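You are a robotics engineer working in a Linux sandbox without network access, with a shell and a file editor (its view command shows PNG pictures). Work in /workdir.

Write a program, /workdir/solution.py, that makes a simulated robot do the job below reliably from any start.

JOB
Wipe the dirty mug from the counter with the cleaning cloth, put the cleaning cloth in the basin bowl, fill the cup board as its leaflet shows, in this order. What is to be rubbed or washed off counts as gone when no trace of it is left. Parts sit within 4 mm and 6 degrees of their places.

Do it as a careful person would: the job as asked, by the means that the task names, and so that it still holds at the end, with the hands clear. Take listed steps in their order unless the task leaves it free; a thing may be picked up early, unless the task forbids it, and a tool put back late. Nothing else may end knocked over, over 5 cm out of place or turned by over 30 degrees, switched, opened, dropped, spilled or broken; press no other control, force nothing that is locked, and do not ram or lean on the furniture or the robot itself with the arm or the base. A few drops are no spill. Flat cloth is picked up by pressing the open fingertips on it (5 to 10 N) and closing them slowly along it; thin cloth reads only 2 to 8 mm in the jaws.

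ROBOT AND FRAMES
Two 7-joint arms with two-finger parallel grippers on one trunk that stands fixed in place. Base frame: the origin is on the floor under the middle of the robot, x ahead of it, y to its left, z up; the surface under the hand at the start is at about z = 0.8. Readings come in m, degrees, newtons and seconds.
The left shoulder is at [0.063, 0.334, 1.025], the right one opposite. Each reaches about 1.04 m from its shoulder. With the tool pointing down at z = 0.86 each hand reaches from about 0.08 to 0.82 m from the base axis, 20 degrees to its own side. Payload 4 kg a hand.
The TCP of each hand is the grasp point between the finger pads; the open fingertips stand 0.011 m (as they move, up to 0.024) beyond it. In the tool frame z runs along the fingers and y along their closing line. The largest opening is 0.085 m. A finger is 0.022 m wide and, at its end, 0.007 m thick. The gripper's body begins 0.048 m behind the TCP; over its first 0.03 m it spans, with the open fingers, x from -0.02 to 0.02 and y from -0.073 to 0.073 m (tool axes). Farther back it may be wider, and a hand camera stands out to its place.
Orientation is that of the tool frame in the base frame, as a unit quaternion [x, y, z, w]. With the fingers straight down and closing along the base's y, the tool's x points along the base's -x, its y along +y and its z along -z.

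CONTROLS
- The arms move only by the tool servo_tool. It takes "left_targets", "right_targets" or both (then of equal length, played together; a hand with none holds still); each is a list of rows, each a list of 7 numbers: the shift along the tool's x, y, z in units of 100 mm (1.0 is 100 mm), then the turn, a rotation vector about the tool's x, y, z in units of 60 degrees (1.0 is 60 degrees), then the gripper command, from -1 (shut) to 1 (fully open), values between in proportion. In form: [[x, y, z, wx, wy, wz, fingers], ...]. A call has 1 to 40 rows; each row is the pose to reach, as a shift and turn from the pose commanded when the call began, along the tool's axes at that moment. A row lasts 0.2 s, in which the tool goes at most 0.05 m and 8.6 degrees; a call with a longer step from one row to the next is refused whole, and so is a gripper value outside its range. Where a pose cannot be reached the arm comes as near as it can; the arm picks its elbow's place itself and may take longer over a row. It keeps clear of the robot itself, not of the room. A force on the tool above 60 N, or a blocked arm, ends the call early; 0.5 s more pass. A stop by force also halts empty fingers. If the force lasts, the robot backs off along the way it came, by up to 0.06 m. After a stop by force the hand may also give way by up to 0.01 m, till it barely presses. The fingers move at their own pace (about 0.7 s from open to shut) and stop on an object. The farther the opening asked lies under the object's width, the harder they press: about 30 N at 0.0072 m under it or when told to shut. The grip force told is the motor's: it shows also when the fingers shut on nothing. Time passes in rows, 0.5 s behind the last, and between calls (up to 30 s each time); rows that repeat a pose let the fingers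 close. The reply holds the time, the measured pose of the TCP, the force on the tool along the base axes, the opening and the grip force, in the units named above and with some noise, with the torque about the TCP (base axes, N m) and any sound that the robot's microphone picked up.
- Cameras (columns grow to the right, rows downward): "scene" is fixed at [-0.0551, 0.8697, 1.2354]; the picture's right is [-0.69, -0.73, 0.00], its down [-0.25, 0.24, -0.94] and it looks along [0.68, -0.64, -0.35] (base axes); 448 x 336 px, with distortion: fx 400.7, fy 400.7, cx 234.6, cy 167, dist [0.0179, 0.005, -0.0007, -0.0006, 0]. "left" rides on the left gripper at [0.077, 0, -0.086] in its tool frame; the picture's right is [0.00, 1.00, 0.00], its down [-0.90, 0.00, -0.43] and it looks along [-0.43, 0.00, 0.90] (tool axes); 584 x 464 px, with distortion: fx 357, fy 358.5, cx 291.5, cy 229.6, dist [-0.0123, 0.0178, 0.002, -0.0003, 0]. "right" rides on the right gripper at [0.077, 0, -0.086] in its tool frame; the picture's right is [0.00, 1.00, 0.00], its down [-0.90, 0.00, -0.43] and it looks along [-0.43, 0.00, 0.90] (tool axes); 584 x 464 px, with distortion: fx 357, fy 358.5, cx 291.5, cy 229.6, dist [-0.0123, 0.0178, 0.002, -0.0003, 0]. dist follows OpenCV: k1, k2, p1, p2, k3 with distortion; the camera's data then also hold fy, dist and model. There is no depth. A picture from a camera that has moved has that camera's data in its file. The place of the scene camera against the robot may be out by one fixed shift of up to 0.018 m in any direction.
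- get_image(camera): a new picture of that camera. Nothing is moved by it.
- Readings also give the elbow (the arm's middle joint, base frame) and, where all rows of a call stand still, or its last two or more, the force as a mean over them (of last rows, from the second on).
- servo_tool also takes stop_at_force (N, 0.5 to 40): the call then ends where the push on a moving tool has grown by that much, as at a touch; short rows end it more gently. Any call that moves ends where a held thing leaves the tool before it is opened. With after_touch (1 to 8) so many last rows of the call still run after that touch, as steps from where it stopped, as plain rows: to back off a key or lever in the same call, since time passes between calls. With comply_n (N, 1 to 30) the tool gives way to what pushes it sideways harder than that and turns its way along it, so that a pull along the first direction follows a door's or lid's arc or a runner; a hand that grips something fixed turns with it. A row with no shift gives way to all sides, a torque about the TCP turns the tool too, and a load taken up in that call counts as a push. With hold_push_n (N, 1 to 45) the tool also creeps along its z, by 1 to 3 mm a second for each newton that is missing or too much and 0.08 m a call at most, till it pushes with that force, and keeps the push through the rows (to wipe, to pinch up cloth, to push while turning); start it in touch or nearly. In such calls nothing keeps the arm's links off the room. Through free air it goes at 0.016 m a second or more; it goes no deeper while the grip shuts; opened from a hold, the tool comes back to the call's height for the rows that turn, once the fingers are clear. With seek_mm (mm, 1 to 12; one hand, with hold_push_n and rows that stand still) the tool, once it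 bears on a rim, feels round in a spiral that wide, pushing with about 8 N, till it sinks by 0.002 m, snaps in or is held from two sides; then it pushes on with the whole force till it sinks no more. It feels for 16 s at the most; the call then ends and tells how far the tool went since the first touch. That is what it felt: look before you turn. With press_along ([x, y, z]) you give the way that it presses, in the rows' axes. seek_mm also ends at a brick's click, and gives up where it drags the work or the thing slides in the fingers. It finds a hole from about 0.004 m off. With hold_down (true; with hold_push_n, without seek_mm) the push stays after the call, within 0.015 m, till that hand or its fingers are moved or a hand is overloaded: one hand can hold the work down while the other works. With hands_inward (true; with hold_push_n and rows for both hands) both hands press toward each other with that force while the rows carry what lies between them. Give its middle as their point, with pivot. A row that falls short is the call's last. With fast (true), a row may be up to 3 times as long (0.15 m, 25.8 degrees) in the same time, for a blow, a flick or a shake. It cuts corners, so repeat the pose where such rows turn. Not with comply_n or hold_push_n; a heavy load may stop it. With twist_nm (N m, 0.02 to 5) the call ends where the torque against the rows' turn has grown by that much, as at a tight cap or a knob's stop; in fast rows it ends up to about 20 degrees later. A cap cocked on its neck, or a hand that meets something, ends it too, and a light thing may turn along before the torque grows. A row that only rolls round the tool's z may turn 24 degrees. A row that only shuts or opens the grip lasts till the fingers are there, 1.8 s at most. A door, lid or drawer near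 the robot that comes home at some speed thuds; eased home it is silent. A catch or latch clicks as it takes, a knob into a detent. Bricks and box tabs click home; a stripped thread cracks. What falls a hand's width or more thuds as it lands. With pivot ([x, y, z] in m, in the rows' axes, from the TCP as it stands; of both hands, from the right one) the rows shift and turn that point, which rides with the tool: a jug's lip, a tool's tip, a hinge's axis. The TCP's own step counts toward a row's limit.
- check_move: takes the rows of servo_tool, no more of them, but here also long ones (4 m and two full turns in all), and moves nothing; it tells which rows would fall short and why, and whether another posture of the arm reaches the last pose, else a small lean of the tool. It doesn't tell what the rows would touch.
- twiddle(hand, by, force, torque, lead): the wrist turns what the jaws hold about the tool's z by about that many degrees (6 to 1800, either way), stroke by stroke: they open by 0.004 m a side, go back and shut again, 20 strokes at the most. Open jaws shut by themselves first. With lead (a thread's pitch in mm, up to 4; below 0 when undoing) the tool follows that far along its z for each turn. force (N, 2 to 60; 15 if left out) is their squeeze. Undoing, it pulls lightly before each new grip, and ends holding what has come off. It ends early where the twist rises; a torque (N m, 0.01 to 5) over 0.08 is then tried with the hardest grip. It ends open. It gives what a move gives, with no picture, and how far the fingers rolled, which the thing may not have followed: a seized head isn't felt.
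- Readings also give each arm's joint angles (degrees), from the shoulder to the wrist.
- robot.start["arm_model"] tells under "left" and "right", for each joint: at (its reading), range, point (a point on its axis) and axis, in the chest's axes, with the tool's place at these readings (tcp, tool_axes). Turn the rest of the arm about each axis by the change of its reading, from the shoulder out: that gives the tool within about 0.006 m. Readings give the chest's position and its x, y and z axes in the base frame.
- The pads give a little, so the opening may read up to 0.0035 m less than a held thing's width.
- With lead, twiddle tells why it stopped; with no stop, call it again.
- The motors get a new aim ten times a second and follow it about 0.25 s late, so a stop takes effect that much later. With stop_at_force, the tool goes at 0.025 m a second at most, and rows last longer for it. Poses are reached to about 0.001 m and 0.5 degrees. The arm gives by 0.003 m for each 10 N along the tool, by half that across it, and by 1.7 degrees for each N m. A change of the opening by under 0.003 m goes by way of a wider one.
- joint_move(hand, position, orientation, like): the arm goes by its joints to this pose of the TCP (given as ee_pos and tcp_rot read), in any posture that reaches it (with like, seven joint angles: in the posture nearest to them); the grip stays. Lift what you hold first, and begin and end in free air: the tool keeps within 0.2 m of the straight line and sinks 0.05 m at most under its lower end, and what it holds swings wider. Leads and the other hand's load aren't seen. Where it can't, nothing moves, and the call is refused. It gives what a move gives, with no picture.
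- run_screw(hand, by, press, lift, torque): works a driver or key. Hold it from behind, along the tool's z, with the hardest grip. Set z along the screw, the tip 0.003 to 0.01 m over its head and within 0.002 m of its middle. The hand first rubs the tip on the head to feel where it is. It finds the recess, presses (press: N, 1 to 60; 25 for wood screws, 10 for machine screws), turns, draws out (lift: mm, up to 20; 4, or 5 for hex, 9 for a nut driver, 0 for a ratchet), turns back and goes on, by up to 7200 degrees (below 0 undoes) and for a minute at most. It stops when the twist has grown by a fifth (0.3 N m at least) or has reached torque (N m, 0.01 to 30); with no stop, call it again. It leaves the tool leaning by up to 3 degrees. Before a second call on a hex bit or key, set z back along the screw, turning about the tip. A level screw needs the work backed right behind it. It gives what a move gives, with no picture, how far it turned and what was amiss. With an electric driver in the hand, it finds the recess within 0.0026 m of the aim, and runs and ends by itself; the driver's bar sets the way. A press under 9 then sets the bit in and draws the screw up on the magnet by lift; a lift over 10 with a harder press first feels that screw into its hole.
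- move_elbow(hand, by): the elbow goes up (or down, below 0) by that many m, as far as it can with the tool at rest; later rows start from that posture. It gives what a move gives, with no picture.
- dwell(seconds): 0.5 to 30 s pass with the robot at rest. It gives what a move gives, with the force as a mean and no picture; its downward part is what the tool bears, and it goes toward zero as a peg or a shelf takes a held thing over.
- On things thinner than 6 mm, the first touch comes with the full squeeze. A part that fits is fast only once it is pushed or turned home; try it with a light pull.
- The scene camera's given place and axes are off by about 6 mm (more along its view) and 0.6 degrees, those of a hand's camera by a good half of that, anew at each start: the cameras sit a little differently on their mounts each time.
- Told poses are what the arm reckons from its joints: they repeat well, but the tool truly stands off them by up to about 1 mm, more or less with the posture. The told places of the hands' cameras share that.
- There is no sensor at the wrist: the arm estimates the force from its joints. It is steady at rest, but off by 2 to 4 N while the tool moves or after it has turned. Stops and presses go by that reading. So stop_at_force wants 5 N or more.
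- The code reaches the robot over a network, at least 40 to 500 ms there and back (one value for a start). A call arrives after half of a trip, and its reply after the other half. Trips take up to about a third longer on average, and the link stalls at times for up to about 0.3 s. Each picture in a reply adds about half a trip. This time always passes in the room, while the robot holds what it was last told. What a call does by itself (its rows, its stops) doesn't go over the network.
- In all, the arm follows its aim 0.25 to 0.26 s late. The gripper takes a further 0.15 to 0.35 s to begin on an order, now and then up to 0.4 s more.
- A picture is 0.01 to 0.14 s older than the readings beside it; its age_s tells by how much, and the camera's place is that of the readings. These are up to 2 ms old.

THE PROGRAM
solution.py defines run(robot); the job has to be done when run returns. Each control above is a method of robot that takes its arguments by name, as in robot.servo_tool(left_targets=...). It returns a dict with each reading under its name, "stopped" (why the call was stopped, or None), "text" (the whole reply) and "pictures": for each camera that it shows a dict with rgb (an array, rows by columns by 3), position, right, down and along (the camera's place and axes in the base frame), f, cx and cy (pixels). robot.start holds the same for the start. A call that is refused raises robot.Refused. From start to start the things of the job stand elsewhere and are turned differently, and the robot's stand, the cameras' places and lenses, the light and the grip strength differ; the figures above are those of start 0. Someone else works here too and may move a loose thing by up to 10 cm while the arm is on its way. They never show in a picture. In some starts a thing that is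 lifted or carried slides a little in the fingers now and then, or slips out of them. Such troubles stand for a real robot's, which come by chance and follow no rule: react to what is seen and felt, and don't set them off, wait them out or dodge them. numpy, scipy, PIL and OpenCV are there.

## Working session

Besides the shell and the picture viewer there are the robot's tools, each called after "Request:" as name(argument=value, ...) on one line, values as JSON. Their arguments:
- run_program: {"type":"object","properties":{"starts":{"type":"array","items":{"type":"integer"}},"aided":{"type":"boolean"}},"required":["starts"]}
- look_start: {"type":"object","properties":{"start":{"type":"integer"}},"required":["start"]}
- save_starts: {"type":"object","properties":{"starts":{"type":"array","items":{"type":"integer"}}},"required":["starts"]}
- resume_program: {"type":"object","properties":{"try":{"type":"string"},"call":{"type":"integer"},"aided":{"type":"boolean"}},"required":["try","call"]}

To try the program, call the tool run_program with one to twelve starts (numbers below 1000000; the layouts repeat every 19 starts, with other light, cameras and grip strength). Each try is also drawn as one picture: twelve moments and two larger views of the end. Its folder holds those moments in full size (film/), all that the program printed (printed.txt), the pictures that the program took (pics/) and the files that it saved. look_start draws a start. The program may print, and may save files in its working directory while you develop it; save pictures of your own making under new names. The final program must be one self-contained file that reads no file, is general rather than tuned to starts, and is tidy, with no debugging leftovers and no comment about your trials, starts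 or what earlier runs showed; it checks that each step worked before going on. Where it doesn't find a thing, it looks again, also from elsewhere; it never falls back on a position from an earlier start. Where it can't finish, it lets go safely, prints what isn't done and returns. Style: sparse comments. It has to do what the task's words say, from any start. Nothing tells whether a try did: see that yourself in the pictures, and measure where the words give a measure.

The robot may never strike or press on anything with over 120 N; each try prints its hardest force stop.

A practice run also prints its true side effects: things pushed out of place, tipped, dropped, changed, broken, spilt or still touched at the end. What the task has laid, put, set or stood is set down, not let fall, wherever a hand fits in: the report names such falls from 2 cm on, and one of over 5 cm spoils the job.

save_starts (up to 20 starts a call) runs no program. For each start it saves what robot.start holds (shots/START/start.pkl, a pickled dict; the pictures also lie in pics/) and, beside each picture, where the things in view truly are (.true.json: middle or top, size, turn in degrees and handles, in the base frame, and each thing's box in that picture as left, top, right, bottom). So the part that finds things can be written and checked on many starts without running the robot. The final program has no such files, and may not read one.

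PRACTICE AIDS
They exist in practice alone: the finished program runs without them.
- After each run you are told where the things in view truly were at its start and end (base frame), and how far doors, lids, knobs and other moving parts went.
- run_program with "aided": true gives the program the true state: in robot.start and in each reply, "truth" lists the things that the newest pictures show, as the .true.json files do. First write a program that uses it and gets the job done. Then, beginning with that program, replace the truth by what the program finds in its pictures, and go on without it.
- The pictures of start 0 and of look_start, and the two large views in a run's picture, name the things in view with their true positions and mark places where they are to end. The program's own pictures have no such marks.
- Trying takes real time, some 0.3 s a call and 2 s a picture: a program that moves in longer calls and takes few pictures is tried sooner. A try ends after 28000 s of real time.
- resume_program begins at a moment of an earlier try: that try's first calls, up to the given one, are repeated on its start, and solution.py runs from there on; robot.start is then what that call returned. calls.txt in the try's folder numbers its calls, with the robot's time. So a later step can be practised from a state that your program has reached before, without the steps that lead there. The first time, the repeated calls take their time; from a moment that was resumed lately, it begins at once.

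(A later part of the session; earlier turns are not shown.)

```bash
cd /workdir && sed -n 205,232p runs/014_start15/printed.txt | cut -c1-330; cat dev/logger.py; cat dev/lib.py | head -70; cat dev/data.py
```

```text
#138 t361.6 l [0.7096, 0.3686, 0.8475] F [1.4, 2.6, -0.1] gap 0.024 0.0 q [-7, 57, -8, 52, 8, 72, -45] set_down  
#139 t362.9 l [0.7105, 0.3685, 0.8925] F [2.2, 2.4, 2.1] gap 0.024 0.1 q [-6, 55, -8, 47, 7, 78, -45] set_down  
#140 t366.0 l [0.6997, 0.3566, 0.8953] F [0.3, 1.0, 0.0] gap 0.0853 0.2 q [-22, 45, -29, 76, 16, 48, 19] travel  
#141 pic left place_on_board/locate
DBG locate coaster [0.7427 0.3366 0.814 ] 0.5423168921470642 0.17 22.422270246212975 0.65406835
DBG see board Board(at=array([0.6665, 0.4086, 0.82  ]), yaw=-92.59326315041848) 22.841605348959565
DBG RESULT coaster [ 0.3204 -1.0276  0.    ] 115.01553339663144 None
#142 t370.3 l [0.366, 0.3142, 0.8828] F [0.8, 2.9, 0.6] gap 0.0853 0.1 q [-62, 33, -66, 124, 18, 42, 73] travel  
#143 pic left place_on_board/locate
DBG locate coaster [0.3672 0.2675 0.803 ] 0.4942937576770782 0.17 0.0 0.9554169
DBG carry coaster left 0.006678334813861394 [  0.3788   0.3105   0.8335 -15.       0.      -0.    ] [  0.6252   0.5216   0.8445 -15.       0.      -0.    ] 0.04500000000000004
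#144 t374.8 l [0.3771, 0.3101, 0.8599] F [3.3, 2.4, 1.2] gap 0.0296 0.0 q [-23, 23, -34, 124, 20, 39, -10] travel  
#145 pic left place_on_board/carry/check_unmoved
DBG   prepinch 0.39814
#146 t377.7 l [0.3777, 0.3101, 0.8342] F [0.0, 0.0, 0.4] gap 0.0296 0.1 q [-20, 26, -30, 126, 23, 34, -13] carry  
#147 t379.2 l [0.3777, 0.31, 0.8343] F [-0.5, -0.5, 0.7] gap 0.0032 19.1 q [-20, 26, -30, 126, 23, 34, -13] carry  
#148 t380.7 l [0.3778, 0.3103, 0.8793] F [-2.2, -0.9, 2.1] gap 0.006 0.0 q [-25, 20, -36, 123, 18, 42, -8] carry  
#149 t381.9 l [0.3777, 0.3101, 0.879] F [-1.6, -1.1, 0.3] gap 0.0 19.3 q [-25, 20, -36, 123, 18, 42, -8] carry STOP stopped in row 3 (left hand): the held thing left the tool; the commanded pose is now the measured one ['stopped in row 3 (left hand): the held thing left the tool; the commanded pose is now the measured one']
Trouble: the coaster slipped from the fingers
#150 t382.7 r [0.4499, -0.58, 1.1198] F [-0.2, 0.0, -3.2] gap 0.0848 0.0 q [-69, 14, -43, 83, 8, 72, 6] back_off  
#151 t384.0 r [0.44, -0.5767, 1.1588] F [-0.4, -0.1, -2.5] gap 0.0848 0.0 q [-69, 12, -43, 78, 6, 79, 8] back_off  
#152 t384.8 r [0.44, -0.5767, 1.1584] F [-0.4, 0.0, -2.2] gap 0.0848 0.0 q [-69, 12, -43, 78, 6, 79, 8] back_off  
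#153 t385.7 r [0.4502, -0.5798, 1.1201] F [-0.2, 0.4, -2.7] gap 0.0848 0.2 q [-68, 14, -42, 83, 7, 72, 7] back_off  
#154 t388.1 r [0.4499, -0.5803, 1.1202] F [1.4, 0.5, -3.1] gap 0.0848 0.1 q [-44, 10, -10, 84, -2, 72, 15] back_off  
#155 t389.4 l [0.3777, 0.3101, 0.8789] F [-3.4, -0.5, 1.9] gap 0.0149 0.0 q [-25, 20, -36, 123, 18, 42, -8] back_off  
#156 t390.4 l [0.3781, 0.3091, 0.9194] F [-2.8, -0.5, -0.7] gap 0.0149 0.0 q [-28, 15, -39, 119, 13, 50, -3] back_off  
#157 t391.5 l [0.3779, 0.3094, 1.0002] F [-2.0, -0.9, 0.5] gap 0.0149 0.1 q [-32, 7, -40, 110, 6, 65, 5] back_off  
#158 t393.8 l [0.4507, 0.5808, 1.1197] F [-1.2, 1.5, 0.3] gap 0.0149 0.1 q [-54, 11, -24, 83, 2, 72, 11] back_off  


def dbg(x):
    print('DBG', x); return x
_run = run
def run(robot):
    import pickle, time, traceback
    np.set_printoptions(precision=4, suppress=True, linewidth=200, legacy='1.25')
    log = [0]; out = open('log.pkl', 'wb'); pickle.dump(('start', {}, robot.start), out)
    class Spy:
        start, Refused = robot.start, robot.Refused
        def __getattr__(self, name):
            def call(**kw):
                r = getattr(robot, name)(**kw)
                r['tag'] = '/'.join(f.name for f in traceback.extract_stack()[:-1] if f.name in Job.__dict__ and f.name not in ('persist', 'view_from', 'look', 'fill_board', 'wipe_mug'))
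                log.append(0); pickle.dump((name, kw, r), out); out.flush()
                if name == 'get_image':
                    print(f"#{len(log)-1} pic {kw['camera']} {r['tag']}"); return r
                for h in ('left', 'right'):
                    if h+'_targets' in kw or kw.get('hand') == h:
                        extra = [x[:200] for x in r['text'].split('\n') if not x.startswith(('t:', 'left_', 'right_', 'chest', 'left joints', 'right joints'))]
                        print(f"#{len(log)-1} t{r['t']:.1f}", h[0], r[h+'_ee_pos'], 'F', r[h+'_wrist_force'], 'gap', r[h+'_finger_gap'], r[h+'_grip_force'], 'q', [round(x) for x in r[h+'_joint angles']], r['tag'].split('/')[-1], 'STOP '+str(r['stopped']) if r['stopped'] else '', extra or '')
                return r
            return call
    t0 = time.time()
    try:
        _run(Spy())
    except Exception:
        print(traceback.format_exc())
    finally:
        import resource; print('peak MB', resource.getrusage(resource.RUSAGE_SELF).ru_maxrss//1024, 'cpu', round(time.process_time()))
        print('wall', round(time.time()-t0), ' '*2500+'.')
import sys; sys.path.insert(0,'/workdir/dev')
from data import *
for _f in ('p1_motion','p2_plan','p3_vision'): exec(open(f'/workdir/dev/{_f}.py').read())
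np.set_printoptions(precision=4, suppress=True, linewidth=200)
class _R:
    def __init__(s, r): s.r = r
    def get_image(s, camera): return s.r
def view(p, mount=None):
    h = Hand.__new__(Hand); h.robot=_R(p['reply']); h.reply=p['last']; h.name=p['hand']; h.side=1 if h.name=='left' else -1
    h.shoulder=np.array([0.063,0.334*h.side,1.025]); h.mount=np.zeros(6) if mount is None else mount
    v = take_view(h); v.hand = h; return v
def conv(t):
    k = {'steel coaster': COASTER, 'clear glass': CLEAR_GLASS, 'smoked glass': SMOKED_GLASS}.get(t['name'])
    if t['name'] == 'mug': k = GREY_MUG if t['size'][1] < 0.091 else CREAM_MUG
    if k is None: return None
    c = np.array(t['centre'])-UP*k.height/2
    if k.handle: c -= 0.019*heading(t['yaw'])
    th = Thing(k, c, t['yaw']); th.tilt = t['tilt']
    return th
def things(p): return [c for c in map(conv, p['truth']) if c]
def named(p, name):
    for t in p['truth']:
        if t['name']==name: return t
import pickle, glob, numpy as np, sys
sys.path.insert(0,'/workdir/dev')
def load(run):
    f = open(run if run[0] == '/' else f'/workdir/runs/{run}/log.pkl','rb'); log = []
    while f.peek(1): log.append(pickle.load(f))
    return log[0] if isinstance(log[0], list) else log
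def pics(run):
    log = load(run)
    out = []
    for i,(n,kw,r) in enumerate(log):
        if n=='get_image':
            out.append(dict(i=i, hand=kw['camera'], tag=r.get('tag'), pic=r['pictures'][kw['camera']], truth=r.get('truth'), reply=r, run=run, last=last))
        elif 'left_ee_pos' in r: last = r
    return out
R9 = [f'009_start{s}' for s in (1,3,4,9,13,14,6,7)]
def tile(ims, cols, out, gamma=1.5, scale=1, labels=None):
    import cv2
    ims = [np.dstack([m]*3) if m.ndim==2 else m for m in ims]
    ims = [(255*(np.clip(m,0,255)/255)**(1/gamma)).astype('uint8') for m in ims]
    if scale!=1: ims=[cv2.resize(m,None,fx=scale,fy=scale,interpolation=cv2.INTER_AREA if scale<1 else cv2.INTER_CUBIC) for m in ims]
    h=max(m.shape[0] for m in ims); w=max(m.shape[1] for m in ims)
    W=np.zeros((h*((len(ims)+cols-1)//cols), w*min(cols,len(ims)),3),'uint8')
    for k,m in enumerate(ims):
        m=np.ascontiguousarray(m)
        if labels: cv2.putText(m,str(labels[k]),(3,12),cv2.FONT_HERSHEY_SIMPLEX,0.4,(0,255,255),1)
        W[k//cols*h:k//cols*h+m.shape[0], k%cols*w:k%cols*w+m.shape[1]]=m
    cv2.imwrite(out,W[...,::-1])
R10 = [f'010_start{s}' for s in (19,21,24,27,29,30,31,34,16,36,37,33)]
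```

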